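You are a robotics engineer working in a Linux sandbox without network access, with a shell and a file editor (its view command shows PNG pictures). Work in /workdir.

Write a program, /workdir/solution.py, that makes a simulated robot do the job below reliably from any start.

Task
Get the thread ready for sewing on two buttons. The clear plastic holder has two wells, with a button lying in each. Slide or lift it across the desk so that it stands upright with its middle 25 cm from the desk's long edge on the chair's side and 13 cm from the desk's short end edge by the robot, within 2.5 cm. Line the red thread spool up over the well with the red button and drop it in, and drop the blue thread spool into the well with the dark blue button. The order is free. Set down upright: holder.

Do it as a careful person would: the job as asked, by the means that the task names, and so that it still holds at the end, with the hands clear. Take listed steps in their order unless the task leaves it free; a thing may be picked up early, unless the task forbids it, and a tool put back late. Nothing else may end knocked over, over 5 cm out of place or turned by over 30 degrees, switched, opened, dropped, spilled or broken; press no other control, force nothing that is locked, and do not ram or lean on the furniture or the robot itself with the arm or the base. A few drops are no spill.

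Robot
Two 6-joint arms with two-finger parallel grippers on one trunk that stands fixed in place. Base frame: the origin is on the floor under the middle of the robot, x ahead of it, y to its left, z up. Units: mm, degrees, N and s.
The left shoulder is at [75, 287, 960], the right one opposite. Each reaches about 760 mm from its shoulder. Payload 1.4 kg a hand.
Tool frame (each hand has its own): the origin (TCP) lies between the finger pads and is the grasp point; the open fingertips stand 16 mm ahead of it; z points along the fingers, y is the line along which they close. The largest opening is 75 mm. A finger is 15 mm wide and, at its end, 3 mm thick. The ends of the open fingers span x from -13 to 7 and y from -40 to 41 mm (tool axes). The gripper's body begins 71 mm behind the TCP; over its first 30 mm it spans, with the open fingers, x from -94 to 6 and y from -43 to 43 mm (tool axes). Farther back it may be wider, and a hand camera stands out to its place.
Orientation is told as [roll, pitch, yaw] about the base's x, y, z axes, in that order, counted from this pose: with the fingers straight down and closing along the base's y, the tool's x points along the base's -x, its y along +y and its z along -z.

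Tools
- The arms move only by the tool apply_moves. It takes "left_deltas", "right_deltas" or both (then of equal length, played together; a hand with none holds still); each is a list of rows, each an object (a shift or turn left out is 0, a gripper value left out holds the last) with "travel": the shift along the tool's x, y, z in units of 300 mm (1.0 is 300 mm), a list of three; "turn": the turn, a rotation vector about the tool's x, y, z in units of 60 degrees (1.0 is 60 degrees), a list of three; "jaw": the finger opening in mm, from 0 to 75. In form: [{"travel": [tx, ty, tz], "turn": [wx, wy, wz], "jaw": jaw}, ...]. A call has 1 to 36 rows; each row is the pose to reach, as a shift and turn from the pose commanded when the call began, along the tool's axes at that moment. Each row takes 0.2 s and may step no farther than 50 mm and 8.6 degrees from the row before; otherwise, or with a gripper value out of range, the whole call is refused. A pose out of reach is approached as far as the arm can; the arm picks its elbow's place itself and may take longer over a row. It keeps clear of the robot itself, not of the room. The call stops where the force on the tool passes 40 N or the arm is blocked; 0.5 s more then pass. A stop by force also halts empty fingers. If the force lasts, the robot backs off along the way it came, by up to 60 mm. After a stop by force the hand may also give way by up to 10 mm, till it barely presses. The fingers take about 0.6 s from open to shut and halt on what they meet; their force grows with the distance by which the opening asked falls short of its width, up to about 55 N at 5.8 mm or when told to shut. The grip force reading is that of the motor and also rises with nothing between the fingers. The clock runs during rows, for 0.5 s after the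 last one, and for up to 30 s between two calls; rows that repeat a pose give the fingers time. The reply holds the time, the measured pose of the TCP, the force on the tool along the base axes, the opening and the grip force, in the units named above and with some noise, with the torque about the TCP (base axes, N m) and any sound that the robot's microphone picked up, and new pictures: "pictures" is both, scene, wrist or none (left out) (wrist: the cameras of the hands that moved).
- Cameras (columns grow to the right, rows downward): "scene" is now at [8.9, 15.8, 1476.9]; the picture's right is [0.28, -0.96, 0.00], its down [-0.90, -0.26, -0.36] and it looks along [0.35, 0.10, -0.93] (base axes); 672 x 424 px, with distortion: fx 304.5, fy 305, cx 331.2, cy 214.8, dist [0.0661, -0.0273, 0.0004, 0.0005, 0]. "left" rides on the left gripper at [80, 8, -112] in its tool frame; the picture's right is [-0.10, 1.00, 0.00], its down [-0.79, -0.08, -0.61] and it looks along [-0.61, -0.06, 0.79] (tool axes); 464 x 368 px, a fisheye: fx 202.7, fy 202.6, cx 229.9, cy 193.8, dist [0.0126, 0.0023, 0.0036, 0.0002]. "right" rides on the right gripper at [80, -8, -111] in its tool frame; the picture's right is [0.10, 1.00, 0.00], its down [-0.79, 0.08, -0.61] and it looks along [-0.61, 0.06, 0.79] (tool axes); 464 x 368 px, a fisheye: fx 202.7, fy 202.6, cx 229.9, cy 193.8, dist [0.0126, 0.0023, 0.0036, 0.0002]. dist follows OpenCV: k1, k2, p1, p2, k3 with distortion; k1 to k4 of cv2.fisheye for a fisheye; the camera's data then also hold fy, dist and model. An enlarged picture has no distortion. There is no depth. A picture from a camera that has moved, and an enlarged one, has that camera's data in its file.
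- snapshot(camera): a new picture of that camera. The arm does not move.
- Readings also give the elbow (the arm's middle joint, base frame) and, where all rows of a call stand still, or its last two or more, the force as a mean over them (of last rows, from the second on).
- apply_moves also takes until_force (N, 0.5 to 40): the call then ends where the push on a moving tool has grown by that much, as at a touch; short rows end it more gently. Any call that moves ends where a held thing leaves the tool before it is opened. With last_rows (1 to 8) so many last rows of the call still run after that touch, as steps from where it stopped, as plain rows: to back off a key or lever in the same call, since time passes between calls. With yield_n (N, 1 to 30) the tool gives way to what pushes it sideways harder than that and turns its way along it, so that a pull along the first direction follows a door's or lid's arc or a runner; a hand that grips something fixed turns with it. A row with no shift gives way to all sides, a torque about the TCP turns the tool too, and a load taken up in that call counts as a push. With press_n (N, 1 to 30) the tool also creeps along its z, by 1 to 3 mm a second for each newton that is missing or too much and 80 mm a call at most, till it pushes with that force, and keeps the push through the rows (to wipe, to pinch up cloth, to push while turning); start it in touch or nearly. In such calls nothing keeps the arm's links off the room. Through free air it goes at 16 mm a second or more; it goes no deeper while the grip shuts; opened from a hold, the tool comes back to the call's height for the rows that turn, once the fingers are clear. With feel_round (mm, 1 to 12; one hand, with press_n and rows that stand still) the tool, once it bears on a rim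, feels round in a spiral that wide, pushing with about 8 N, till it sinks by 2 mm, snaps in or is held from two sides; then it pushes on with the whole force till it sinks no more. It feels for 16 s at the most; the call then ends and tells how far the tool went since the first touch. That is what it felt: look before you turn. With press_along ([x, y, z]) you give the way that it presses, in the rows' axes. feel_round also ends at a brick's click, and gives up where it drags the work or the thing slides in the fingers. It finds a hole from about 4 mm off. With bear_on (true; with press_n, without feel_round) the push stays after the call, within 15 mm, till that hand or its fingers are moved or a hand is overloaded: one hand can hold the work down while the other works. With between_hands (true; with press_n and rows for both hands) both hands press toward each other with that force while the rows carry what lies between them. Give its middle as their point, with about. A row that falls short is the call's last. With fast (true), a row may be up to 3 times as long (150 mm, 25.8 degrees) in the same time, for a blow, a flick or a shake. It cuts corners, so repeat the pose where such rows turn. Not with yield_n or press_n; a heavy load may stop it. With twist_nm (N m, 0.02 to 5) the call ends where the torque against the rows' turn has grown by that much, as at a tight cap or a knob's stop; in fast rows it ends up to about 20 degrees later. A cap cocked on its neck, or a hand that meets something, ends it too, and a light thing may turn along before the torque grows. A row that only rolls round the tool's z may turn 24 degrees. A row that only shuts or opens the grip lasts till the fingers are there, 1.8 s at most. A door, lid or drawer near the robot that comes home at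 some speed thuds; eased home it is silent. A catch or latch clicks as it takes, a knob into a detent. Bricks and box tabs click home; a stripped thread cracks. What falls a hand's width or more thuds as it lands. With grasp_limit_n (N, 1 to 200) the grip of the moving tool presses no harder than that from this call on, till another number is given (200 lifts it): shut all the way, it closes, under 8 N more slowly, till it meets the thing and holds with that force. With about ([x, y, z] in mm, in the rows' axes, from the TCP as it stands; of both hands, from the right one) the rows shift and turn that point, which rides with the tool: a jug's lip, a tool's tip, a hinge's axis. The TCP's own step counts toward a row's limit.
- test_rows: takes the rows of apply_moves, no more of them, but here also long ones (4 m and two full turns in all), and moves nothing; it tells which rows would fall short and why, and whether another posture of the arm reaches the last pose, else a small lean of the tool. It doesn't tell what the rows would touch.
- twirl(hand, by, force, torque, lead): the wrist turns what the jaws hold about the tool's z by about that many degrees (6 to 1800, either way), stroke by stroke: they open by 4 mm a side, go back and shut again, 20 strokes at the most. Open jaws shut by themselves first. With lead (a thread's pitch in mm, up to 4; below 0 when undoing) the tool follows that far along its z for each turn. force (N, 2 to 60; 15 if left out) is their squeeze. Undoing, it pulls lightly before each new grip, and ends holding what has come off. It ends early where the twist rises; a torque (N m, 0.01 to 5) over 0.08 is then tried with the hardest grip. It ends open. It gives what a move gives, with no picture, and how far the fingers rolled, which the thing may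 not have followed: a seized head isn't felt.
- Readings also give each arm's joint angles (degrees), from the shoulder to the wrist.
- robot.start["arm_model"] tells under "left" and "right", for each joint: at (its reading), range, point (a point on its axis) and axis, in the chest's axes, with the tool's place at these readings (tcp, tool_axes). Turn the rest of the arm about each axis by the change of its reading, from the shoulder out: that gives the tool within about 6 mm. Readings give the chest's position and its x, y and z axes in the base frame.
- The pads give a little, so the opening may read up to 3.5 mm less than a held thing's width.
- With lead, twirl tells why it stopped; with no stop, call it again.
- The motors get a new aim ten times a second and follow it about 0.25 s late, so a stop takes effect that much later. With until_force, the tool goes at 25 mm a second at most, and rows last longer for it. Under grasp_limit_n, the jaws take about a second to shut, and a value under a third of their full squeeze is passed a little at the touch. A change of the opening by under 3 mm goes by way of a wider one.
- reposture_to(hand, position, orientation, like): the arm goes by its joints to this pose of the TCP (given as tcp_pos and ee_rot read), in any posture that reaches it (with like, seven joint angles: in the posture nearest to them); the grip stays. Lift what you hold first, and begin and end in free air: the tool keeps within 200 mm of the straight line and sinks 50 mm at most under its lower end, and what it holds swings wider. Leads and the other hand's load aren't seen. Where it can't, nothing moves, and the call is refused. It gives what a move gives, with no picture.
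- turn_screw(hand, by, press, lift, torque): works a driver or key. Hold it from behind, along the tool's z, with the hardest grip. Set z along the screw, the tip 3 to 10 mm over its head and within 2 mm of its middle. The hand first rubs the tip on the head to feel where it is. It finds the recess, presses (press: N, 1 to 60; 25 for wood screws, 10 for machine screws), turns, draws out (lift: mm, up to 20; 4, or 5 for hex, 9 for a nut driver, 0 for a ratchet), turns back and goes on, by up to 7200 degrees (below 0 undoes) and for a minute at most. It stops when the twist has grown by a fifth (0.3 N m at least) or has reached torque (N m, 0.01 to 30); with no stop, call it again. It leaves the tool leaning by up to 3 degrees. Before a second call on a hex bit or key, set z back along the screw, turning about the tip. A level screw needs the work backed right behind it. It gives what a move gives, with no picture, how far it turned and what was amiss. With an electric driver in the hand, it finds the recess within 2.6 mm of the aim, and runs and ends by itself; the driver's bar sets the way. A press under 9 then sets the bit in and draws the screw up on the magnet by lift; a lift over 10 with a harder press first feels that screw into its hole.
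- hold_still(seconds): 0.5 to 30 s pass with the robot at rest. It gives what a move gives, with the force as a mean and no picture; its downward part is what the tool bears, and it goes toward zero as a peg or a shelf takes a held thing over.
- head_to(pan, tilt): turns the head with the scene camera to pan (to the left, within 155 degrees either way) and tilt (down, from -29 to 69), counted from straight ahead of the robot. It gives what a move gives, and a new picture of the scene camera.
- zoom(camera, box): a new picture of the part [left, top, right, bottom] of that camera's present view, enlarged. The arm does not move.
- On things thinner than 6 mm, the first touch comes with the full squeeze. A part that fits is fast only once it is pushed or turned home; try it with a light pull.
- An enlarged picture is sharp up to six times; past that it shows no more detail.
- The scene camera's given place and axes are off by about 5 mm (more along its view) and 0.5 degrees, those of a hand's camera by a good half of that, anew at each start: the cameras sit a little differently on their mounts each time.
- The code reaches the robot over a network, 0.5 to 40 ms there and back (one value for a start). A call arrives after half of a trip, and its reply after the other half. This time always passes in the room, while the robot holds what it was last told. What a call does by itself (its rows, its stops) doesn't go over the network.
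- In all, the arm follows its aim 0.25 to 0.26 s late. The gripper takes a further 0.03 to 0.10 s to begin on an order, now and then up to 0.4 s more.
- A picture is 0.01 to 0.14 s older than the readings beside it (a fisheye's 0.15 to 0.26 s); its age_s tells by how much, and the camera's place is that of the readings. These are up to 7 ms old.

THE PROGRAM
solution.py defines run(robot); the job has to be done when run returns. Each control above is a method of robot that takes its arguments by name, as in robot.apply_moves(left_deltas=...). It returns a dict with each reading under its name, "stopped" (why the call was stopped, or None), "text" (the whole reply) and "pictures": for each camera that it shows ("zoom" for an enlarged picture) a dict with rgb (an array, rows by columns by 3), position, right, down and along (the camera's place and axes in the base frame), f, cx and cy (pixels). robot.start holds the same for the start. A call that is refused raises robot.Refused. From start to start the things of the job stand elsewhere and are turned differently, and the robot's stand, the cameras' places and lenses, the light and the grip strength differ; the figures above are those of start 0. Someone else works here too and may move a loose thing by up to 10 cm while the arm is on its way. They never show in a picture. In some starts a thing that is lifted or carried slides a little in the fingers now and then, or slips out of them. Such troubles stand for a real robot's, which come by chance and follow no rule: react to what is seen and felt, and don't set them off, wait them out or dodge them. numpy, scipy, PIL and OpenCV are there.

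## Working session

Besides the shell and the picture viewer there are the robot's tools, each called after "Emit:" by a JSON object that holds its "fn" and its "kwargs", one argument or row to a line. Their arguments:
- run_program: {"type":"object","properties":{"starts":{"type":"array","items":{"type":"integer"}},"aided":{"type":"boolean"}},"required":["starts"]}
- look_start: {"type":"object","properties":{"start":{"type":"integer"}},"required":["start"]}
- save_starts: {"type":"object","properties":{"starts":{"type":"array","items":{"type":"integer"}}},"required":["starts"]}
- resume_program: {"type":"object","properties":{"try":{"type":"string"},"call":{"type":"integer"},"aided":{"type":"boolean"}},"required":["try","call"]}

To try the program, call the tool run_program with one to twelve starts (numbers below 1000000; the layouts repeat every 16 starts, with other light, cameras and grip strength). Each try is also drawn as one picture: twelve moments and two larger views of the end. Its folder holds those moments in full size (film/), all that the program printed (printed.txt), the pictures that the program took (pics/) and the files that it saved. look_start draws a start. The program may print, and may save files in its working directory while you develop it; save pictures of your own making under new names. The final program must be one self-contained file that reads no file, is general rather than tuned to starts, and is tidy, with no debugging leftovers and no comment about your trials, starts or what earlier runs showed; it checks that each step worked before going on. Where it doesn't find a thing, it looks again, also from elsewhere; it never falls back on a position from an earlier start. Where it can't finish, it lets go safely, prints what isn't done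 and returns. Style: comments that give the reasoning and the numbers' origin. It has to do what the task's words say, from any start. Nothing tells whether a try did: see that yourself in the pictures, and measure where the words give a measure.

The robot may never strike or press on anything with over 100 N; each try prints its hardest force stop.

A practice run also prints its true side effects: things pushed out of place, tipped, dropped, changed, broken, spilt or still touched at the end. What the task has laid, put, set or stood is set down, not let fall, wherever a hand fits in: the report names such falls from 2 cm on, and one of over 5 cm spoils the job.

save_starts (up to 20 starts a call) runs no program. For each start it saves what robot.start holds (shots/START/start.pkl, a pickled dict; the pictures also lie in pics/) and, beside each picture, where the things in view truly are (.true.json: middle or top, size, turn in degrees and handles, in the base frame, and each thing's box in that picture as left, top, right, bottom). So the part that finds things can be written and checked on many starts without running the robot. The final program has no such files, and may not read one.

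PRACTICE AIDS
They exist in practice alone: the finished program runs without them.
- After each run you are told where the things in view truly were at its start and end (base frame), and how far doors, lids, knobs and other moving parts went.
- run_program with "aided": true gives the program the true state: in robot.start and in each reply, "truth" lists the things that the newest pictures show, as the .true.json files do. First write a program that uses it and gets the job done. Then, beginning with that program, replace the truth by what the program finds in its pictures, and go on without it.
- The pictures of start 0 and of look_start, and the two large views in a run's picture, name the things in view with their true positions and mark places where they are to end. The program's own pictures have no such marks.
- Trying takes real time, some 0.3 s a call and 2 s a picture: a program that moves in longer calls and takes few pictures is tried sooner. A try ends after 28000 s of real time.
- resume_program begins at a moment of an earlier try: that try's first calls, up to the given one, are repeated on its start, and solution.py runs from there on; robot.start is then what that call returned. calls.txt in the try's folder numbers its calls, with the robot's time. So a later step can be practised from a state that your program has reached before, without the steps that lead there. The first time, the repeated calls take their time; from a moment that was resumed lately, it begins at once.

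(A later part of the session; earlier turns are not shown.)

View /workdir/pics/a.png

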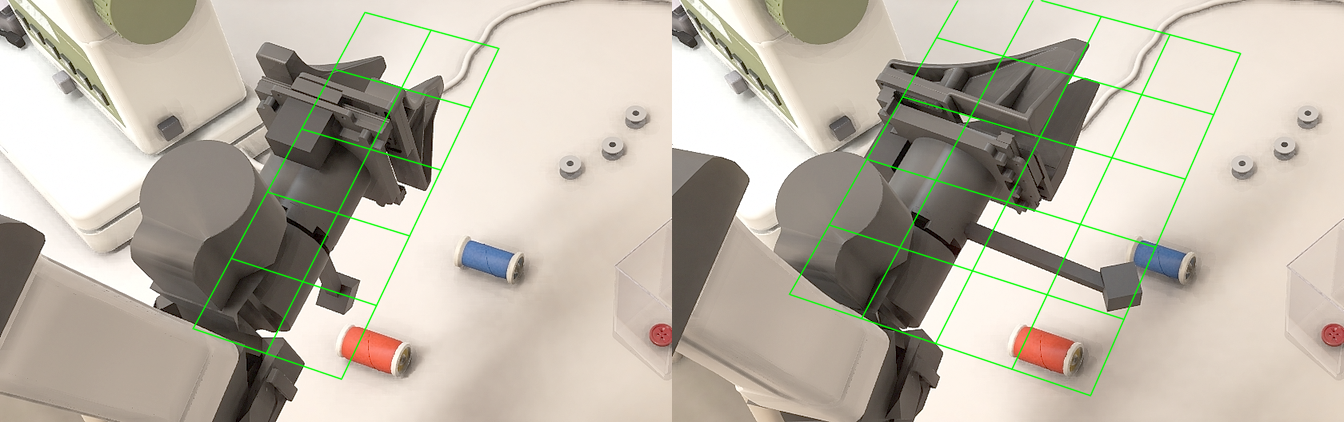

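View /workdir/pics/b.png

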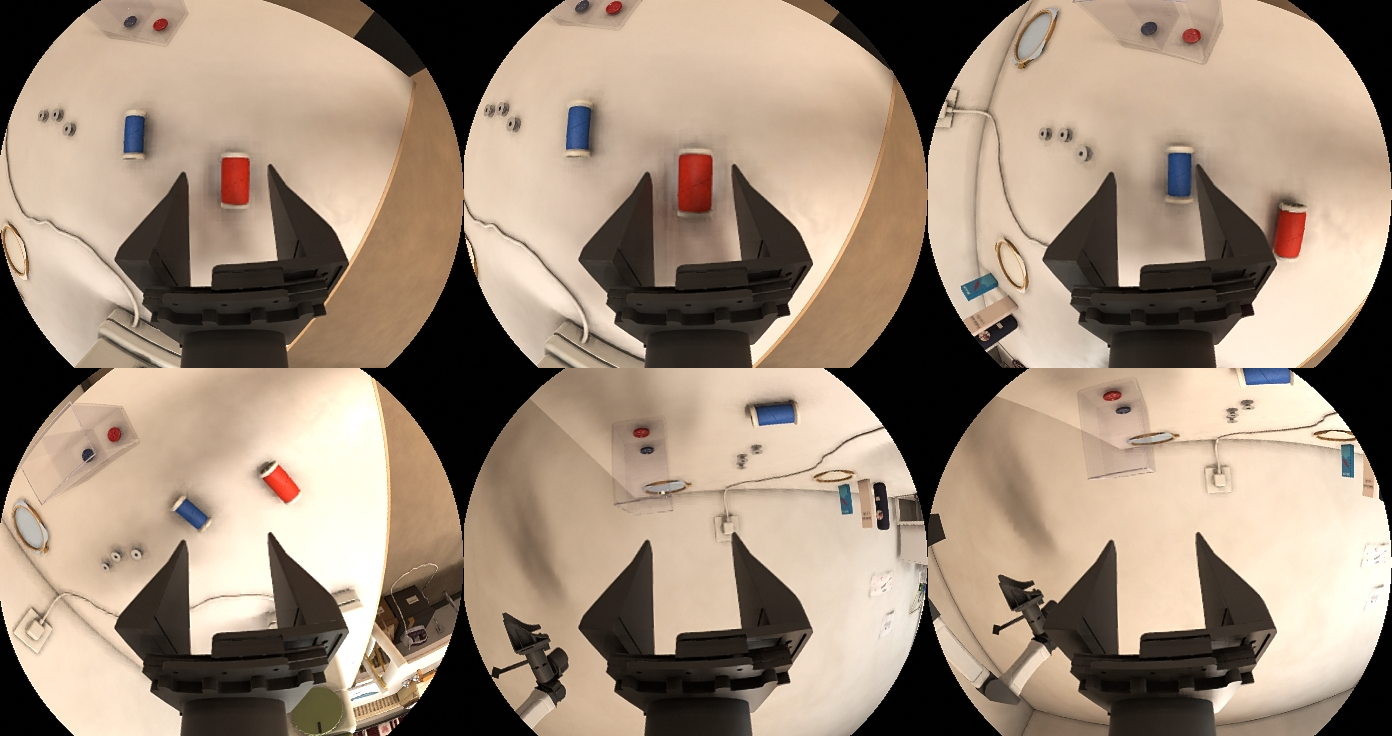

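```bash
cd /workdir/dev
cat > p1_base.py <<'E'
import cv2
import numpy as np
from scipy import ndimage
from scipy.optimize import least_squares
from scipy.spatial.transform import Rotation

# ---------------------------------------------------------------- sizes (mm)
DESK_Z = 735.0                  # height of the desk top over the floor
GOAL_UV = np.array([250.0, 130.0])   # from the long edge and the end edge, as the task says
WALL_U = 730.0                  # the wall stands behind the desk's 75 cm depth
MACHINE_V = 450.0               # the sewing machine begins 47 cm from the end edge
HOLDER_L, HOLDER_W, HOLDER_H = 118.0, 66.0, 105.0
RIM_Z = DESK_Z + HOLDER_H
WELL_OFFSET = 29.5              # from the holder's middle to a well's middle
WELL_HALF = np.array([26.5, 30.0])   # a well is 53 x 60 inside
BUTTON_R, BUTTON_Z = 10.6, DESK_Z + 6.5   # a 22 x 4 button on the 4 mm floor of a well
SPOOL_R, SPOOL_HALF = 15.0, 28.0     # a spool is 30 x 56 over its flanges
THREAD_R = {"red": 14.2, "blue": 12.6}    # the coloured part, as the cameras show it
THREAD_HALF = 22.0
COLOURS = ("red", "blue")
UP = np.array([0.0, 0.0, 1.0])


# ---------------------------------------------------------------- geometry
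def turn(vector):
    """Rotation matrix of a rotation vector in degrees."""
    return Rotation.from_rotvec(np.radians(vector)).as_matrix()


def turn_of(matrix):
    """Rotation vector, in degrees, of a rotation matrix."""
    return np.degrees(Rotation.from_matrix(matrix).as_rotvec())


def direction(yaw):
    return np.array([np.cos(np.radians(yaw)), np.sin(np.radians(yaw)), 0.0])


def unit(v):
    return v / np.linalg.norm(v, axis=-1, keepdims=True)


def wrap(angle, period=360.0):
    return (angle + period / 2) % period - period / 2


def at_height(xy, z):
    return np.array([xy[0], xy[1], z], float)


def sample(image, uv):
    """Bilinear values of an image at pixel places (..., 2)."""
    flat = np.reshape(uv, (-1, 2))
    values = ndimage.map_coordinates(image, [flat[:, 1], flat[:, 0]], order=1, mode="nearest")
    return values.reshape(np.shape(uv)[:-1])
E
cat > p2_view.py <<'E'
from p1_base import *
#--8<--
# ---------------------------------------------------------------- pictures
class View:
    """A picture with its camera model."""

    def __init__(self, picture):
        self.rgb = picture["rgb"].astype(np.float32)
        self.size = np.array(self.rgb.shape[1::-1])
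        self.position = np.array(picture["position"], float)
        axes = np.array([picture["right"], picture["down"], picture["along"]], float)
        self.axes = Rotation.from_matrix(axes).as_matrix()
        self.f = np.array([picture["f"], picture.get("fy", picture["f"])], float)
        self.centre = np.array([picture["cx"], picture["cy"]], float)
        self.dist = picture.get("dist")
        self.fisheye = picture.get("model") == "fisheye"

    def _bend(self, xy):
        k1, k2, p1, p2, k3 = self.dist
        x, y = xy[..., 0], xy[..., 1]
        r2 = np.minimum(x * x + y * y, 2.5)     # the polynomial only holds inside the picture
        k = 1 + k1 * r2 + k2 * r2 ** 2 + k3 * r2 ** 3
        return np.stack([x * k + 2 * p1 * x * y + p2 * (r2 + 2 * x * x),
                         y * k + p1 * (r2 + 2 * y * y) + 2 * p2 * x * y], -1)

    def _fisheye_gain(self, angle):
        return 1 + sum(k * angle ** (2 * i + 2) for i, k in enumerate(self.dist))

    def project(self, points):
        c = (np.asarray(points, float) - self.position) @ self.axes.T
        if self.fisheye:
            r = np.maximum(np.hypot(c[..., 0], c[..., 1]), 1e-9)
            angle = np.arctan2(r, c[..., 2])
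            xy = c[..., :2] * (angle * self._fisheye_gain(angle) / r)[..., None]
        else:
            xy = c[..., :2] / np.maximum(c[..., 2:], 1e-3)
            if self.dist is not None:
                xy = self._bend(xy)
        return xy * self.f + self.centre

    def rays(self, uv):
        seen = (np.asarray(uv, float) - self.centre) / self.f
        if self.fisheye:
            angle = r = np.maximum(np.linalg.norm(seen, axis=-1, keepdims=True), 1e-9)
            for _ in range(6):
                angle = r / self._fisheye_gain(angle)
            return np.concatenate([seen * np.sin(angle) / r, np.cos(angle)], -1) @ self.axes
        xy = seen
        if self.dist is not None:
            for _ in range(8):
                xy = xy + seen - self._bend(xy)
        return unit(np.concatenate([xy, np.ones_like(xy[..., :1])], -1)) @ self.axes

    def on_level(self, uv, z):
        """Where the pixels' rays meet the level z."""
        d = self.rays(uv)
        return self.position + d * (z - self.position[2]) / np.minimum(d[..., 2:], -1e-3)

    def inside(self, uv, margin=2.0):
        ok = np.all((uv >= margin) & (uv <= self.size - 1 - margin), -1)
        if self.fisheye:    # the lens's image circle ends at the picture's sides
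            ok &= np.linalg.norm(uv - self.centre, axis=-1) < self.size[0] / 2 - 8 - margin
        return ok

    def px_per_mm(self, point):
        side = unit(np.cross(point - self.position, self.axes[1]))
        return float(np.linalg.norm(self.project(point + side) - self.project(point)))

    def shifted(self, rotation, shift):
        """The same picture with its camera moved by x -> rotation x + shift."""
        other = object.__new__(View)
        other.__dict__.update(self.__dict__)
        other.position = rotation @ self.position + shift
        other.axes = self.axes @ rotation.T
        return other

    def balance(self):
        """Divide out the light: the white desk fills the bright, unclipped part of every view."""
        pixels = self.rgb[::3, ::3].reshape(-1, 3)
        unclipped = pixels[pixels.max(1) < 250]
        pixels = unclipped if len(unclipped) > 0.2 * len(pixels) else pixels
        grey = pixels.mean(1)
        white = np.median(pixels[grey >= np.percentile(grey, 65)], 0)
        self.tone = self.rgb / np.maximum(white, 1.0)
        r, g, b = np.moveaxis(cv2.GaussianBlur(self.tone, (0, 0), 0.6), -1, 0)
        self.grey = (r + g + b) / 3
        # The excess of a colour is zero on anything grey, in light or in shadow, and mixes
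        # linearly at an outline; its share of the brightness tells the colour itself.
        self.excess = {"red": r - np.maximum(g, b), "blue": b - np.maximum(r, g)}
        self.purity = {"red": self.excess["red"] / (r + 0.08), "blue": self.excess["blue"] / (b + 0.08)}
        return self
E
cat > t3.py <<'E'
from p2_view import *
import pickle
L=pickle.load(open('../runs/003_start0/log.pkl','rb'))
def show(v):
    v.balance()
    return np.clip(np.dstack([v.purity['blue']*500,v.grey*90,v.purity['red']*400]),0,255).astype(np.uint8)
ims=[show(View(r['pictures']['left'])) for t,r in L if t=='hand']
S=[show(View(pickle.load(open(f'../shots/{i}/start.pkl','rb'))['pictures']['scene']))[30:398,100:564] for i in (6,8,14)]
cv2.imwrite('../pics/a.png',np.vstack([np.hstack([ims[1],ims[5],ims[7]]),np.hstack(S)]))
E
python3 t3.py
```

```text
(no output)
```

View /workdir/pics/a.png

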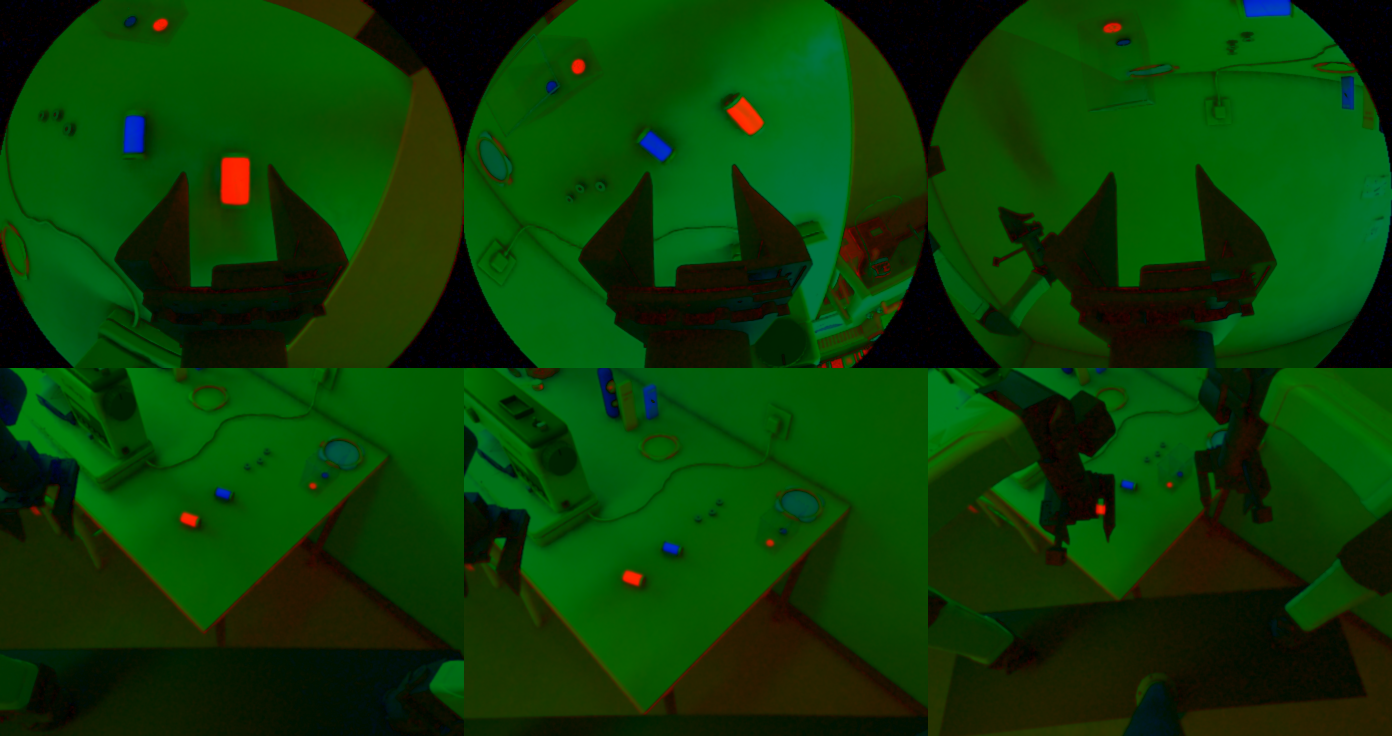

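```bash
cd /workdir/dev; cat > p3_things.py <<'E'
from p2_view import *
#--8<--
# ---------------------------------------------------------------- models of the things
# Each model gives its edges as a camera sees them: (kind, points, points a little farther out).
class Desk:
    """u runs from the long edge toward the wall, v from the end edge toward the machine."""

    def __init__(self, corner, yaw):
        self.corner, self.yaw = at_height(corner, DESK_Z), yaw
        self.axes = np.array([direction(yaw), direction(yaw + 90)])

    def moved(self, step):
        return Desk(self.corner[:2] + step[:2], self.yaw + step[2])

    def uv(self, points):
        return (np.asarray(points) - self.corner) @ self.axes.T

    def point(self, uv):
        return self.corner + np.asarray(uv) @ self.axes

    def in_work_area(self, points, margin=0.0):
        uv = self.uv(points)
        return np.all((uv > -margin) & (uv < [WALL_U + margin, MACHINE_V + margin]), -1)

    def edges(self, eye):
        long_edge = self.point([(0, v) for v in np.linspace(15, 430, 30)])
        end_edge = self.point([(u, 0) for u in np.linspace(15, 680, 45)])
        return [("desk", long_edge, long_edge - self.axes[0]), ("desk", end_edge, end_edge - self.axes[1])]


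class Button:
    def __init__(self, colour, centre):
        self.colour, self.centre = colour, at_height(centre, BUTTON_Z)

    def moved(self, step):
        return Button(self.colour, self.centre[:2] + step[:2])

    def edges(self, eye):
        out = np.array([direction(a) for a in range(0, 360, 18)])
        # The side that faces the camera shows its lower edge, the far side its upper one.
        ring = self.centre + BUTTON_R * out - np.outer(out @ unit(eye - self.centre), 1.5 * UP)
        return [(self.colour, ring, ring + out)]


class Spool:
    def __init__(self, colour, centre, axis):
        self.colour, self.centre, self.axis = colour, np.array(centre, float), unit(np.array(axis, float))

    @property
    def standing(self):
        return abs(self.axis[2]) > 0.7

    @property
    def yaw(self):
        return np.degrees(np.arctan2(self.axis[1], self.axis[0]))

    def moved(self, step):
        return Spool(self.colour, self.centre + [step[0], step[1], 0], turn(step[2] * UP) @ self.axis)

    def edges(self, eye):
        """The outline of the thread, less what the nearer flange hides."""
        r, sight = THREAD_R[self.colour], eye - self.centre
        along = sight @ self.axis
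        off = max(np.linalg.norm(sight - along * self.axis), r + 1)
        front = (sight - along * self.axis) / off
        side = np.cross(self.axis, front)
        angle = np.arccos(r / off) * np.array([-1, -0.6, -0.4, -0.2, 0, 0.2, 0.4, 0.6, 1])
        out = np.outer(np.cos(angle), front) + np.outer(np.sin(angle), side)
        under_flange = np.sqrt(SPOOL_R ** 2 - (r * np.sin(angle)) ** 2) - r * np.cos(angle)
        ends = [sign * np.maximum(THREAD_HALF - under_flange * max(sign * along - THREAD_HALF, 0) / (off - r), 0)
                for sign in (-1, 1)]
        found = []
        for sign, end in zip((-1, 1), ends):
            arc = (self.centre + r * out + np.outer(end, self.axis))[1:-1]
            found.append((self.colour, arc, arc + sign * self.axis))
        for i in (0, -1):
            line = self.centre + r * out[i] + np.outer(np.linspace(ends[0][i] + 4, ends[1][i] - 4, 9), self.axis)
            found.append((self.colour, line, line + out[i]))
        return found

    def hull(self):
        """Points on the two flanges' rims."""
        a = unit(np.cross(self.axis, [1, 0, 0] if self.standing else UP))
        ring = np.array([turn(self.axis * k) @ a for k in range(0, 360, 30)]) * SPOOL_R
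        return np.vstack([self.centre + ring + s * SPOOL_HALF * self.axis for s in (-1, 1)])

    def gap(self, points):
        """Distance of points from the spool's body."""
        d = points - self.centre
        along = d @ self.axis
        radial = np.linalg.norm(d - along[..., None] * self.axis, axis=-1)
        return box_gap(np.stack([np.abs(along) - SPOOL_HALF, radial - SPOOL_R], -1))


class Holder:
    """Its own x runs along the two wells; the origin is the middle of its foot."""
    CORNERS = np.array([(-1, -1), (1, -1), (1, 1), (-1, 1)])
    RIM_HALF = np.array([58.0, 32.0])     # the middle of the rim's top face
    FOOT_HALF = np.array([56.5, 30.5])    # the walls draw in a little toward the foot

    def __init__(self, centre, yaw):
        self.centre, self.yaw = at_height(centre, DESK_Z), yaw
        self.axes = np.array([direction(yaw), direction(yaw + 90), UP])

    def moved(self, step):
        return Holder(self.centre[:2] + step[:2], self.yaw + step[2])

    def local(self, points):
        return (np.asarray(points) - self.centre) @ self.axes.T

    def point(self, local):
        return self.centre + np.asarray(local, float) @ self.axes

    def corners(self):
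        foot = np.c_[self.CORNERS * self.FOOT_HALF, np.zeros(4)]
        rim = np.c_[self.CORNERS * self.RIM_HALF, np.full(4, HOLDER_H)]
        return self.point(foot), self.point(rim)

    def edges(self, eye):
        """The rim shows as a thin line; the rest of the outline as a slight step in tint."""
        foot, rim = self.corners()
        normals = [-self.axes[1], self.axes[0], self.axes[1], -self.axes[0]]
        facing = [(eye - rim[i]) @ normals[i] > 0 for i in range(4)]
        t = np.linspace(0.08, 0.92, 12)[:, None]
        found = []
        for i in range(4):
            j = (i + 1) % 4
            line = rim[i] + t * (rim[j] - rim[i])
            found.append(("rim", line, line + across(line, eye, rim[j] - rim[i])))
            ends = [(foot[i], foot[j])] if facing[i] else []
            ends += [(foot[j], rim[j])] if facing[i] != facing[j] else []
            for a, b in ends:
                line = a + t * (b - a)
                out = across(line, eye, b - a)
                out *= np.sign(out[0] @ (a - self.point([0, 0, HOLDER_H / 2])))
                found.append(("tint", line, line + out))
        return found

    def gap(self, points):
        """Distance of points from the holder taken as a solid box."""
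        half = np.array([HOLDER_L, HOLDER_W, HOLDER_H]) / 2
        return box_gap(np.abs(self.local(points) - [0, 0, half[2]]) - half)


def across(points, eye, tangent):
    return unit(np.cross(points - eye, tangent))


def box_gap(excess):
    """Signed distance from a box, given by how far each coordinate lies beyond its half size."""
    return np.linalg.norm(np.maximum(excess, 0), axis=-1) + np.minimum(excess.max(-1), 0)
E
cat > p4_fit.py <<'E'
from p3_things import *
#--8<--
# ---------------------------------------------------------------- fitting models to edges
def edge_response(view, kind, uv, normal):
    """How much the picture looks like an edge of this kind at uv; 1 is a just usable edge."""
    def at(image, offset):
        return sample(image, uv + offset * normal)

    if kind in COLOURS:     # the colour ends
        return (at(view.excess[kind], -1.0) - at(view.excess[kind], 1.0)) / 0.03
    if kind == "desk":      # white ends; the wooden edge band and the floor hold little blue
        inner, outer = at(view.tone[..., 2], -1.0), at(view.tone[..., 2], 1.0)
        return (inner - outer) / 0.07 * (at(view.tone[..., 2], -3.0) > 0.5) * (at(view.grey, 3.0) > 0.17)
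    here = at(view.grey, 0.0) + 0.05
    if kind == "rim":       # darker or lighter than both its sides
        return np.abs(at(view.grey, -2.0) + at(view.grey, 2.0) - 2 * at(view.grey, 0.0)) / here / 0.03
    return (at(view.grey, 1.2) - at(view.grey, -1.2)) / here / 0.012    # the plastic darkens the desk


def project_edge(view, points, outside):
    """Pixel places and outward normals of an edge."""
    uv = view.project(points)
    tangent = unit(np.gradient(uv, axis=0) + 1e-9)
    normal = tangent[:, ::-1] * [1, -1]
    flip = np.where(np.sum(normal * (view.project(outside) - uv), -1) < 0, -1, 1)
    return uv, normal * flip[:, None]


def find_edge(view, kind, points, outside, reach, hidden=None):
    """Search along the normals; gives the places found, the normals and which ones are usable."""
    uv, normal = project_edge(view, points, outside)
    offsets = np.arange(-reach, reach + 0.25, 0.5)
    response = edge_response(view, kind, uv[:, None] + offsets[:, None] * normal[:, None], normal[:, None])
    if kind in ("rim", "tint"):     # faint and straight: neighbours along the line back each other
        response = ndimage.uniform_filter1d(np.minimum(response, 8), 3, axis=0, mode="nearest")
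    best = np.argmax(response * (1 - 0.4 * (offsets / reach) ** 2), 1).clip(1, len(offsets) - 2)
    a, b, c = (response[np.arange(len(uv)), best + k] for k in (-1, 0, 1))
    peak = offsets[best] + 0.5 * np.clip((a - c) / np.minimum(2 * (a - 2 * b + c), -1e-9), -1, 1)
    place = uv + peak[:, None] * normal
    visible = view.inside(uv, 3)
    if hidden is not None:
        visible &= (sample(hidden, uv) < 0.1) & (sample(hidden, place) < 0.1)
    return place, normal, visible, visible & (b > 1) & (np.abs(peak) < reach - 0.4)


def fit_edges(build, start, sigma, reaches, hidden=None):
    """Find the numbers x for which build(x), a list of (view, model), lies on the pictures' edges.

    x is held near zero by sigma. Returns x, its standard deviations, and for each pair
    the share of its visible edge points that agree, with the number of those points."""
    x, sigma = np.array(start, float), np.array(sigma, float)
    hidden = hidden or {}
    for reach in reaches:
        pairs = build(x)
        eyes = [view.position for view, _ in pairs]
        found = [[find_edge(view, *edge, reach, hidden.get(id(view.rgb))) for edge in model.edges(eye)]
                 for (view, model), eye in zip(pairs, eyes)]
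        place, normal, visible, usable = (np.concatenate([e[k] for f in found for e in f]) for k in range(4))
        owner = np.concatenate([np.full(len(e[0]), i) for i, f in enumerate(found) for e in f])

        def misses(y):
            uv = []
            for (view, model), eye, f in zip(build(y), eyes, found):
                edges = model.edges(view.position if isinstance(model, Spool) else eye)
                if len(edges) != len(f):
                    return None
                uv.append(view.project(np.concatenate([e[1] for e in edges])))
            return np.sum((np.concatenate(uv) - place) * normal, -1)

        miss = misses(x)
        steps = [misses(x + 0.02 * e) for e in np.eye(len(x))]
        slope = np.array([np.zeros(len(miss)) if s is None else (s - miss) / 0.02 for s in steps]).T
        step = np.zeros(len(x))
        for _ in range(8):
            # Errors along one edge go together, so a point counts as 1.5 px though it is finer.
            weight = usable / 1.5 ** 2 / (1 + ((miss + slope @ step) / max(0.7, reach / 4)) ** 2)
            information = slope.T @ (weight[:, None] * slope) + np.diag(sigma ** -2)
            step = -np.linalg.solve(information, slope.T @ (weight * miss) + x / sigma ** 2)
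        x = x + step
    agree = usable & (np.abs(miss + slope @ step) < 1.5)
    support = [(agree[owner == i].sum() / max(visible[owner == i].sum(), 1), int(agree[owner == i].sum()))
               for i in range(len(pairs))]
    return x, np.sqrt(np.diag(np.linalg.inv(information))), support


def refine(view, model, reaches):
    """Fit one thing's place and turn on the desk; gives it and the share of its edges that agree."""
    x, _, support = fit_edges(lambda y: [(view, model.moved(y))], np.zeros(3), [30, 30, 30], reaches)
    return model.moved(x), support[0][0] * min(1, support[0][1] / 12)


# ---------------------------------------------------------------- finding things
def find_desk(view):
    """The corner nearest the robot from which two square, white-on-dark edges run off."""
    step, best = 4.0, (0.0, None)
    grid = np.arange(-500, 1100, step)
    log_white = np.log(view.tone[..., 2] + 0.1)
    for yaw in np.arange(-80, -9, 2.0):
        frame = Desk((0, 0), yaw)
        uv = view.project(frame.point(np.stack(np.meshgrid(grid, grid, indexing="ij"), -1)))
        top = np.where(view.inside(uv), sample(log_white, uv), np.nan)
        rises = []
        for axis, length in ((0, 430), (1, 650)):
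            inner, outer = np.roll(top, -2, axis), np.roll(top, 2, axis)
            rise = np.nan_to_num(np.clip(inner - outer, 0, 0.5) * (inner > np.log(0.7)))
            n = int(length / step)
            rises.append(ndimage.uniform_filter1d(rise, n, 1 - axis, mode="constant", origin=-(n // 2)))
        score = rises[0] * rises[1] * (np.hypot(*np.meshgrid(grid, grid)) < 450)
        i, j = np.unravel_index(np.argmax(score), score.shape)
        if score[i, j] > best[0]:
            best = (score[i, j], Desk(frame.point((grid[i], grid[j])), yaw))
    if best[1] is None:
        return None
    desk, support = refine(view, best[1], (8, 5, 3, 3))
    return desk if support > 0.5 else None


class Blob:
    """A patch of one colour."""

    def __init__(self, view, colour, mask):
        rows, cols = np.nonzero(mask)
        self.view, self.colour = view, colour
        self.pixels = np.c_[cols, rows].astype(float)
        self.uv = self.pixels.mean(0)
        self.purity = float(np.median(view.purity[colour][mask]))
        self.grey = float(np.median(view.grey[mask]))

    def place(self, z):
        return self.view.on_level(self.uv, z)

    def area(self, point):
        """Its size in square mm, were it at that point."""
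        return len(self.pixels) / self.view.px_per_mm(point) ** 2


def find_blobs(view, colour):
    """Patches of the thread's or the button's colour.

    Thread has a purity of 0.5 to 0.7, the red button 0.35 to 0.6 and the dark blue one 0.15 to
    0.35 through the plastic. Wood stays under 0.3, and the hoop's pale blue cloth is bright."""
    if colour == "red":
        seed = (view.purity["red"] > 0.33) & (view.excess["red"] > 0.12)
    else:
        seed = (view.purity["blue"] > 0.13) & (view.excess["blue"] > 0.05) & (view.grey < 0.75)
    labels, _ = ndimage.label(seed)
    blobs = []
    for i, box in enumerate(ndimage.find_objects(labels), 1):
        values = view.excess[colour][box][labels[box] == i]
        if len(values) >= 5:
            mask = (labels == i) & (view.excess[colour] > 0.4 * np.percentile(values, 85))
            blobs.append(Blob(view, colour, mask))
    return blobs


def fit_spool(blob):
    """The spool, lying or standing on the desk, that explains a patch best, and how well."""
    view = blob.view
    centre = blob.place(DESK_Z + SPOOL_R + 5)
    reach = max(3.0, 6 * view.px_per_mm(centre))
    guesses = [Spool(blob.colour, at_height(centre, DESK_Z + SPOOL_R), direction(a)) for a in range(0, 180, 30)]
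    guesses.append(Spool(blob.colour, blob.place(DESK_Z + SPOOL_HALF), UP))
    fits = [refine(view, guess, (reach, reach, max(2.5, reach / 2), 2.5)) for guess in guesses]
    return max(fits, key=lambda fit: fit[1])


def fit_button(blob):
    view = blob.view
    guess = Button(blob.colour, blob.place(BUTTON_Z))
    return refine(view, guess, (max(2.5, 4 * view.px_per_mm(guess.centre)), 2.5))


def holder_score(view, holder, shifts):
    """How well the holder's edges show in the picture, for many shifts of it at once."""
    total = []
    for kind, points, outside in holder.edges(view.position):
        _, normal = project_edge(view, points, outside)
        uv = view.project(points[::2] + shifts[:, None])
        response = np.max([edge_response(view, kind, uv + k * normal[::2], normal[::2]) for k in (-1, 0, 1)], 0)
        total.append((np.clip(response, 0, 3) * view.inside(uv)).mean(1))
    return np.mean(total, 0)


def find_holder(view, near, yaws, spread):
    """Search round a place and over these turns for the holder's outline."""
    step = 2.5 / view.px_per_mm(at_height(near, RIM_Z))
    offsets = np.arange(-spread, spread + step, step)
    shifts = np.stack(np.meshgrid(offsets, offsets, [0.0]), -1).reshape(-1, 3)
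    guesses = []
    for yaw in yaws:
        score = holder_score(view, Holder(near, yaw), shifts)
        guesses.append((score.max(), Holder(near[:2] + shifts[score.argmax(), :2], yaw)))
    guesses.sort(key=lambda guess: -guess[0])
    return max((refine(view, holder, (5, 4, 3, 3)) for _, holder in guesses[:4]), key=lambda fit: fit[1])
E
cat > t4.py <<'E'
from p4_fit import *
import pickle,json,time
np.set_printoptions(precision=1,suppress=True,linewidth=200)
for i in range(16):
    s=pickle.load(open(f'../shots/{i}/start.pkl','rb')); v=View(s['pictures']['scene']).balance()
    T=json.load(open(f'../shots/{i}/pics/000_scene.true.json'))['things']
    top=[t for t in T if t['name'].startswith('sewing desk')][0]['top']
    c=Desk(top,-45).point((-200,-251))
    t=time.time(); d=find_desk(v)
    print(i,None if d is None else (d.corner-c,round(d.yaw,1)),round(time.time()-t,1))
L=pickle.load(open('../runs/002_start0/log.pkl','rb'))
for k in (4,5):
    v=View(L[k][1]['pictures']['zoom']).balance()
    for c in COLOURS:
        for b in find_blobs(v,c):
            t=time.time();s,q=fit_spool(b);bt,q2=fit_button(b)
            print(k,c,b.uv,round(b.area(b.place(750))),round(b.purity,2),s.centre,round(s.yaw,1),s.standing,round(q,2),bt.centre,round(q2,2),round(time.time()-t,1))
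v=View(L[4][1]['pictures']['zoom']).balance()
t=time.time();h,q=find_holder(v,np.array([505,-80,735.]),np.arange(-75,-15,3),20);print(h.centre,h.yaw,q,time.time()-t)
E
python3 t4.py
```

```text
0 (array([ 1. , -0.2,  0. ]), np.float64(-44.9)) 1.8
1 (array([-6.8, -3.9,  0. ]), np.float64(-44.5)) 1.6
2 (array([0.7, 5.8, 0. ]), np.float64(-45.3)) 1.7
3 (array([-0.6, -5.5,  0. ]), np.float64(-45.0)) 1.6
4 (array([ 3.6, -3.3,  0. ]), np.float64(-45.1)) 1.6
5 (array([ 0.7, 15. ,  0. ]), np.float64(-45.1)) 1.6
6 (array([-6.1, 10.2,  0. ]), np.float64(-44.9)) 1.6
7 (array([-7.6,  7.4,  0. ]), np.float64(-44.7)) 1.6
8 (array([-3. , 12.3,  0. ]), np.float64(-45.1)) 1.6
9 (array([-9.2, 12.2,  0. ]), np.float64(-45.5)) 1.6
10 (array([11.1,  4.2,  0. ]), np.float64(-45.0)) 1.8
11 (array([-9.6, -3.8,  0. ]), np.float64(-44.7)) 1.6
12 (array([-0.4,  5.3,  0. ]), np.float64(-44.9)) 1.7
13 (array([3.8, 7.6, 0. ]), np.float64(-44.8)) 1.6
14 (array([5.6, 6.3, 0. ]), np.float64(-45.0)) 1.7
15 (array([-6.9,  4.5,  0. ]), np.float64(-45.2)) 1.7
4 red [306.6 282.3] 325 0.59 [463.9 -70.3 763. ] 0.0 True 0.13 [480.8 -68.4 741.5] 1.0 0.1
4 blue [ 57.3 186. ] 940 0.41 [551.8  80.6 750. ] 68.5 False 0.72 [563.6  84.7 741.5] 0.07 0.1
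4 blue [358.3 214.9] 45 0.2 [ 521.4 -107.3  750. ] -10.2 False 0.17 [ 524.3 -109.6  741.5] 0.15 0.1
4 blue [371.6 224.5] 179 0.2 [ 512.5 -109.2  750. ] -23.9 False 0.09 [ 523.6 -110.2  741.5] 0.9 0.1
5 red [238.8 293.7] 1202 0.66 [459.9 171.7 750. ] 69.0 False 0.78 [465.  180.3 741.5] 0.07 0.1
5 blue [437.7 127.4] 936 0.38 [551.9  80.7 750. ] 69.1 False 0.72 [563.   83.2 741.5] 0.04 0.1
[501.2 -89.6 735. ] -45.572209880673896 0.75 0.8963027000427246
```

```bash
cd /workdir/dev; cat > viz.py <<'E'
import cv2, numpy as np
def overlay(view,models,s=2,crop=None,im=None,col=(0,255,0)):
    if im is None: im=cv2.resize(np.ascontiguousarray(view.rgb[...,::-1]).astype(np.uint8),None,fx=s,fy=s,interpolation=cv2.INTER_CUBIC)
    for m in models:
        for k,p,o in m.edges(view.position):
            for u in (view.project(p)+.5)*s-.5:
                if np.abs(u).max()<5000: cv2.circle(im,tuple(np.round(u*16).astype(int).tolist()),16,col,-1,cv2.LINE_AA,4)
    return im
def grid(ims,cols):
    H=max(i.shape[0] for i in ims);W=max(i.shape[1] for i in ims)
    out=np.zeros((H*((len(ims)+cols-1)//cols),W*cols,3),np.uint8)
    for k,i in enumerate(ims): out[H*(k//cols):H*(k//cols)+i.shape[0],W*(k%cols):W*(k%cols)+i.shape[1]]=i
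    return out
E
cat > t5.py <<'E'
import p1_base,p3_things
from p4_fit import *
from viz import *
import pickle
np.set_printoptions(precision=2,suppress=True,linewidth=200)
L=pickle.load(open('../runs/002_start0/log.pkl','rb'))
v=View(L[5][1]['pictures']['zoom']).balance()
sp=[]
for c in COLOURS:
    b=max(find_blobs(v,c),key=lambda b:len(b.pixels)); s,q=fit_spool(b)
    def build(x):
        THREAD_R[c]=r0+x[3]; p3_things.THREAD_HALF=22+x[4]
        class S(Spool):
            def edges(self,eye):
                THREAD_R[c]=r0+x[3]; p3_things.THREAD_HALF=22+x[4]; return Spool.edges(self,eye)
        m=s.moved(x); return [(v,S(c,m.centre,m.axis))]
    r0=THREAD_R[c]
    x,sd,sup=fit_edges(build,np.zeros(5),[9]*5,(5,4,3,3)); print(c,x,sup,r0+x[3],22+x[4]); sp.append(build(x)[0][1])
a=overlay(v,sp,2)[120:760,300:1060]
v=View(L[4][1]['pictures']['zoom']).balance()
h,q=find_holder(v,np.array([505,-80,735.]),np.arange(-75,-15,3),20)
def build(x):
    m=h.moved(x); m.RIM_HALF=Holder.RIM_HALF+x[3:5]; m.FOOT_HALF=Holder.FOOT_HALF+x[5:7]; return [(v,m)]
x,sd,sup=fit_edges(build,np.zeros(7),[9]*7,(5,4,3,3)); print(x,sd,sup)
b=overlay(v,[build(x)[0][1]],2)[80:720,420:960]
cv2.imwrite('../pics/a.png',np.hstack([a,b]))
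E
python3 t5.py
```

```text
red [ 0.34  0.9  -0.13  0.14  0.99] [(np.float64(1.0), 32)] 14.342073060982953 22.98810172966803
blue [ 0.57  1.26  3.89 -0.87  0.1 ] [(np.float64(1.0), 32)] 11.726336200440228 22.096250725575175
[ 0.44 -0.04  0.73 -0.32 -0.08  1.59  1.53] [0.2  0.15 0.24 0.2  0.2  0.33 0.29] [(np.float64(1.0), 96)]
```

View /workdir/pics/a.png

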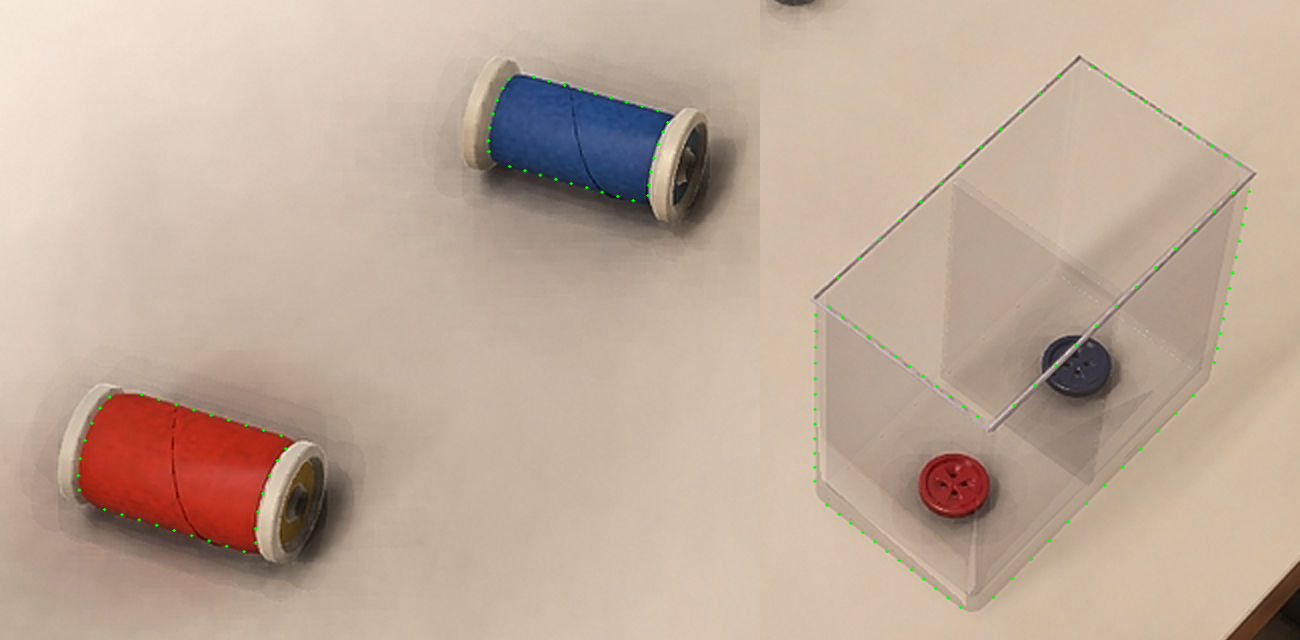

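```bash
cd /workdir/dev; python3 - <<'E'
s=open('p1_base.py').read()
s=s.replace('{"red": 14.2, "blue": 12.6}','{"red": 14.3, "blue": 11.9}').replace('THREAD_HALF = 22.0','THREAD_HALF = 22.6')
open('p1_base.py','w').write(s)
s=open('p3_things.py').read()
s=s.replace('''    RIM_HALF = np.array([58.0, 32.0])     # the middle of the rim's top face
    FOOT_HALF = np.array([56.5, 30.5])    # the walls draw in a little toward the foot
''','''    RIM_HALF = np.array([57.8, 32.0])     # the middle of the rim's top face
    FOOT_HALF = np.array([58.2, 32.2])    # the outline of the walls, whose corners are rounded
''')
open('p3_things.py','w').write(s)
E
cat > t6.py <<'E'
from p4_fit import *
from viz import *
import pickle
np.set_printoptions(precision=1,suppress=True,linewidth=200)
R0=np.diag([-1.,1,-1])
desk=Desk(Desk((474,163),-45).point((-200,-251)),-45)
things=[Spool('red',(460,177,750),direction(70)),Spool('blue',(552,85,750),direction(70)),Button('red',(479,-65)),Button('blue',(521,-106))]
holder=Holder((500,-86),-45)
ims=[]
for f in ('002_start0','003_start0'):
  L=pickle.load(open(f'../runs/{f}/log.pkl','rb'))
  for tag,r in L[1:]:
    if 'left_tcp_pos' in r: last=r
    for a in ('left','right'):
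        if a in r.get('pictures',{}):
            v=View(r['pictures'][a]).balance(); p=np.array(last[a+'_tcp_pos'])
            def mv(x): R=turn(x[:3]); return v.shifted(R,p+x[3:6]-R@p)
            B={c:find_blobs(v,c) for c in COLOURS}; M=[]
            for t in things:
                u=v.project(t.centre); d=[np.linalg.norm(b.uv-u) for b in B[t.colour]]
                if d and min(d)<45 and v.inside(u): M.append((t.centre,B[t.colour][int(np.argmin(d))].uv))
            x=least_squares(lambda x:np.r_[np.concatenate([mv(x).project(P)-u for P,u in M])/2,x[:3]/4,x[3:]/8],np.zeros(6),loss='soft_l1').x
            x,sd,sup=fit_edges(lambda x:[(mv(x),m) for m in things+[desk,holder]],x,[4]*3+[8]*3,(10,6,4,3,3))
            print(a,p,last[a+'_joint angles'],'rot',x[:3],'shift',x[3:],'sd',sd[3:],[round(float(s[0]),1) for s in sup])
            ims.append(overlay(mv(x),things+[desk,holder],1))
cv2.imwrite('../pics/a.png',grid([ims[i] for i in (2,7,9,11,14,15)],3))
E
python3 t6.py
```

```text
left [457.9 178.  852.3] [11.1, 36.8, 0.0, 85.1, 58.3, 90.2, 86.1] rot [-1.7  1.1 -0.7] shift [1.1 1.9 7.3] sd [1.1 0.9 0.8] [1.0, 0.8, 0.0, 0.0, 0.8, 0.0]
left [456.7 177.3 846.1] [11.2, 37.8, 0.0, 85.1, 58.2, 90.1, 86.1] rot [-1.6  0.9 -0.6] shift [0.  2.1 4.8] sd [1.  0.8 0.8] [1.0, 0.8, 0.0, 0.0, 0.8, 0.0]
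left [462.4 176.  850.1] [11.1, 37.7, 0.0, 84.1, 58.0, 90.0, 86.1] rot [-1.6  1.2 -0.9] shift [-2.1  2.4  3. ] sd [1.  0.8 0.8] [1.0, 1.0, 0.0, 0.0, 0.7, 0.0]
left [462.6 174.  802.3] [23.3, 43.4, 0.0, 86.0, 54.5, 119.3, 99.5] rot [-1.8  1.4 -0.5] shift [-4.3  4.  -0.4] sd [0.5 0.7 0.4] [1.0, 1.0, 0.0, 0.0, 0.6, 0.0]
left [460.9 175.9 799.6] [23.2, 43.8, 0.0, 86.0, 54.8, 119.5, 99.5] rot [-1.1  0.6 -0.5] shift [-2.6  3.1 -0.6] sd [0.5 0.7 0.4] [0.9, 0.9, 0.0, 0.0, 0.6, 0.0]
right [498.4 -88.2 901.9] [25.3, 42.0, 0.0, 64.6, 54.6, 83.7, -19.1] rot [-1.3  2.3 -5. ] shift [-7.8 -8.2 -1.5] sd [0.6 0.4 0.5] [1.0, 1.0, 1.0, 0.6, 1.0, 1.0]
right [499.6 -86.9 897.2] [25.3, 42.9, 0.0, 64.2, 54.5, 83.5, -19.1] rot [-1.  2. -5.] shift [-6.5 -6.4 -1.8] sd [0.6 0.4 0.5] [1.0, 1.0, 1.0, 0.6, 1.0, 1.0]
right [500.5 -84.9 899.7] [25.3, 42.8, 0.0, 63.8, 54.4, 83.1, -18.4] rot [-1.1  2.2 -4.8] shift [-6.2 -5.9 -2.2] sd [0.6 0.4 0.5] [1.0, 1.0, 1.0, 0.7, 1.0, 1.0]
left [460.2 177.3 900.3] [15.4, 45.5, 0.0, 59.2, 75.2, 90.0, 15.7] rot [-1.6  0.3 -1.2] shift [2.2 2.6 3.9] sd [1.  0.8 0.7] [0.9, 0.8, 1.0, 0.7, 1.0, 0.9]
left [460.2 176.6 819.9] [0.8, 49.1, 0.0, 82.6, 56.5, 60.8, 73.5] rot [-1.7 -0.9 -0.8] shift [0.9 2.4 5.6] sd [0.6 0.6 0.8] [1.0, 0.9, 1.0, 0.7, 0.6, 1.0]
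left [458.4 176.7 781.5] [0.8, 53.4, 0.0, 84.4, 50.5, 60.8, 74.0] rot [-1.8 -0.9 -0.7] shift [1.  2.4 6.1] sd [0.4 0.4 0.4] [1.0, 0.9, 1.0, 0.7, 0.9, 1.0]
left [553.6  84.5 821.9] [10.4, 59.5, 0.0, 63.3, 44.7, 59.1, 84.9] rot [-2.2  0.7 -1.1] shift [0.7 8.  0.3] sd [0.9 0.8 1. ] [1.0, 0.8, 1.0, 1.0, 1.0, 1.0]
left [552.8  84.8 785.6] [10.3, 63.2, 0.0, 64.8, 39.5, 58.9, 84.7] rot [-2.1 -1.2 -1.3] shift [-0.8  7.2  3.4] sd [0.6 0.5 0.9] [1.0, 0.8, 1.0, 0.9, 0.0, 1.0]
left [497.  122.3 899.9] [17.9, 61.6, 0.0, 29.8, 88.3, 89.3, 48.0] rot [-1.4  0.8 -1. ] shift [2.2 3.7 2.8] sd [0.9 0.8 0.6] [1.0, 0.9, 1.0, 0.7, 1.0, 1.0]
left [430.3  38.9 898.8] [35.3, 11.6, 0.0, 131.8, -23.2, 90.1, -0.1] rot [ 0.5 -0.3 -2. ] shift [3.  5.8 1. ] sd [1.1 0.8 0.6] [0.0, 0.9, 1.0, 0.9, 1.0, 0.9]
left [429.6  39.2 902.1] [30.4, 15.8, 0.0, 143.6, -54.4, 75.9, -3.9] rot [ 1.  -1.  -2.5] shift [2.2 2.2 2. ] sd [1.2 1.  0.6] [0.0, 1.0, 1.0, 0.6, 1.0, 0.9]
```

View /workdir/pics/a.png

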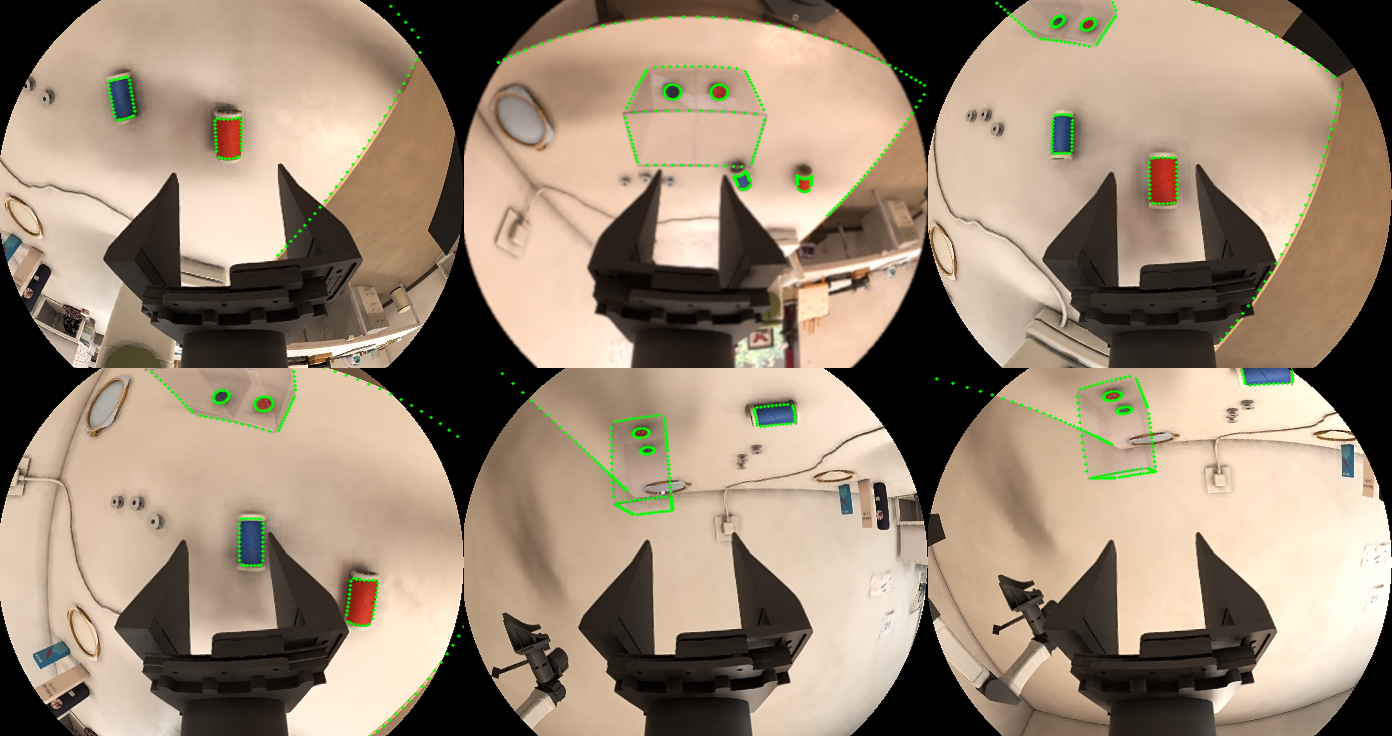

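```bash
cd /workdir/dev; cat > t7.py <<'E'
from p4_fit import *
from viz import *
import pickle
np.set_printoptions(precision=1,suppress=True,linewidth=200)
R0=np.diag([-1.,1,-1])
def tool(r,a):
    return np.array(r[a+'_tcp_pos']),Rotation.from_euler('xyz',r[a+'_ee_rot'],degrees=True).as_matrix()@R0
ims=[]
for i in range(0,16,2):
    s=pickle.load(open(f'../shots/{i}/start.pkl','rb'))
    for a in ('left','right'):
        p,R=tool(s,a); v=View(s['pictures'][a]).balance().shifted(R.T,-R.T@p)
        if a=='left': print(i,v.position,v.f,v.centre,v.axes[2]*100,s[a+'_width'])
        w=s[a+'_width']/2
        im=cv2.resize((255*(v.rgb[...,::-1]/255)**.6).astype(np.uint8),None,fx=2,fy=2,interpolation=cv2.INTER_CUBIC)
        for sg in(-1,1):
            for P in [(6,sg*w,z) for z in (16,0,-20,-40,-60)]+[(-8,sg*w,16)]:
                u=(v.project(P)+.5)*2-.5; cv2.circle(im,tuple(np.round(u*16).astype(int).tolist()),24,(0,255,0),-1,cv2.LINE_AA,4)
        ims.append(im[300:580,240:700])
cv2.imwrite('../pics/a.png',grid([ims[i] for i in (0,2,4,6,8,10,1,3,5)],3))
E
python3 t7.py
```

```text
0 [  80.8    8.3 -111. ] [202.7 202.6] [229.9 193.8] [-60.9  -5.9  79.1] 75.1
2 [  80.6    8.5 -110.9] [202.7 202.6] [229.9 193.8] [-60.9  -6.   79.1] 75.0
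4 [  80.6    8.2 -111.3] [202.7 202.6] [229.9 193.8] [-60.8  -6.1  79.2] 75.3
6 [  81.     8.  -110.7] [202.7 202.6] [229.9 193.8] [-60.8  -6.1  79.1] 75.0
8 [  78.9    8.  -111. ] [202.7 202.6] [229.9 193.8] [-60.9  -6.1  79.1] 75.2
10 [  80.7    6.6 -110.9] [202.7 202.6] [229.9 193.8] [-60.9  -5.9  79.1] 75.3
12 [  80.8    7.2 -110.8] [202.7 202.6] [229.9 193.8] [-60.9  -6.   79.1] 74.9
14 [  80.4    8.7 -111.1] [202.7 202.6] [229.9 193.8] [-60.8  -6.   79.2] 74.9
```

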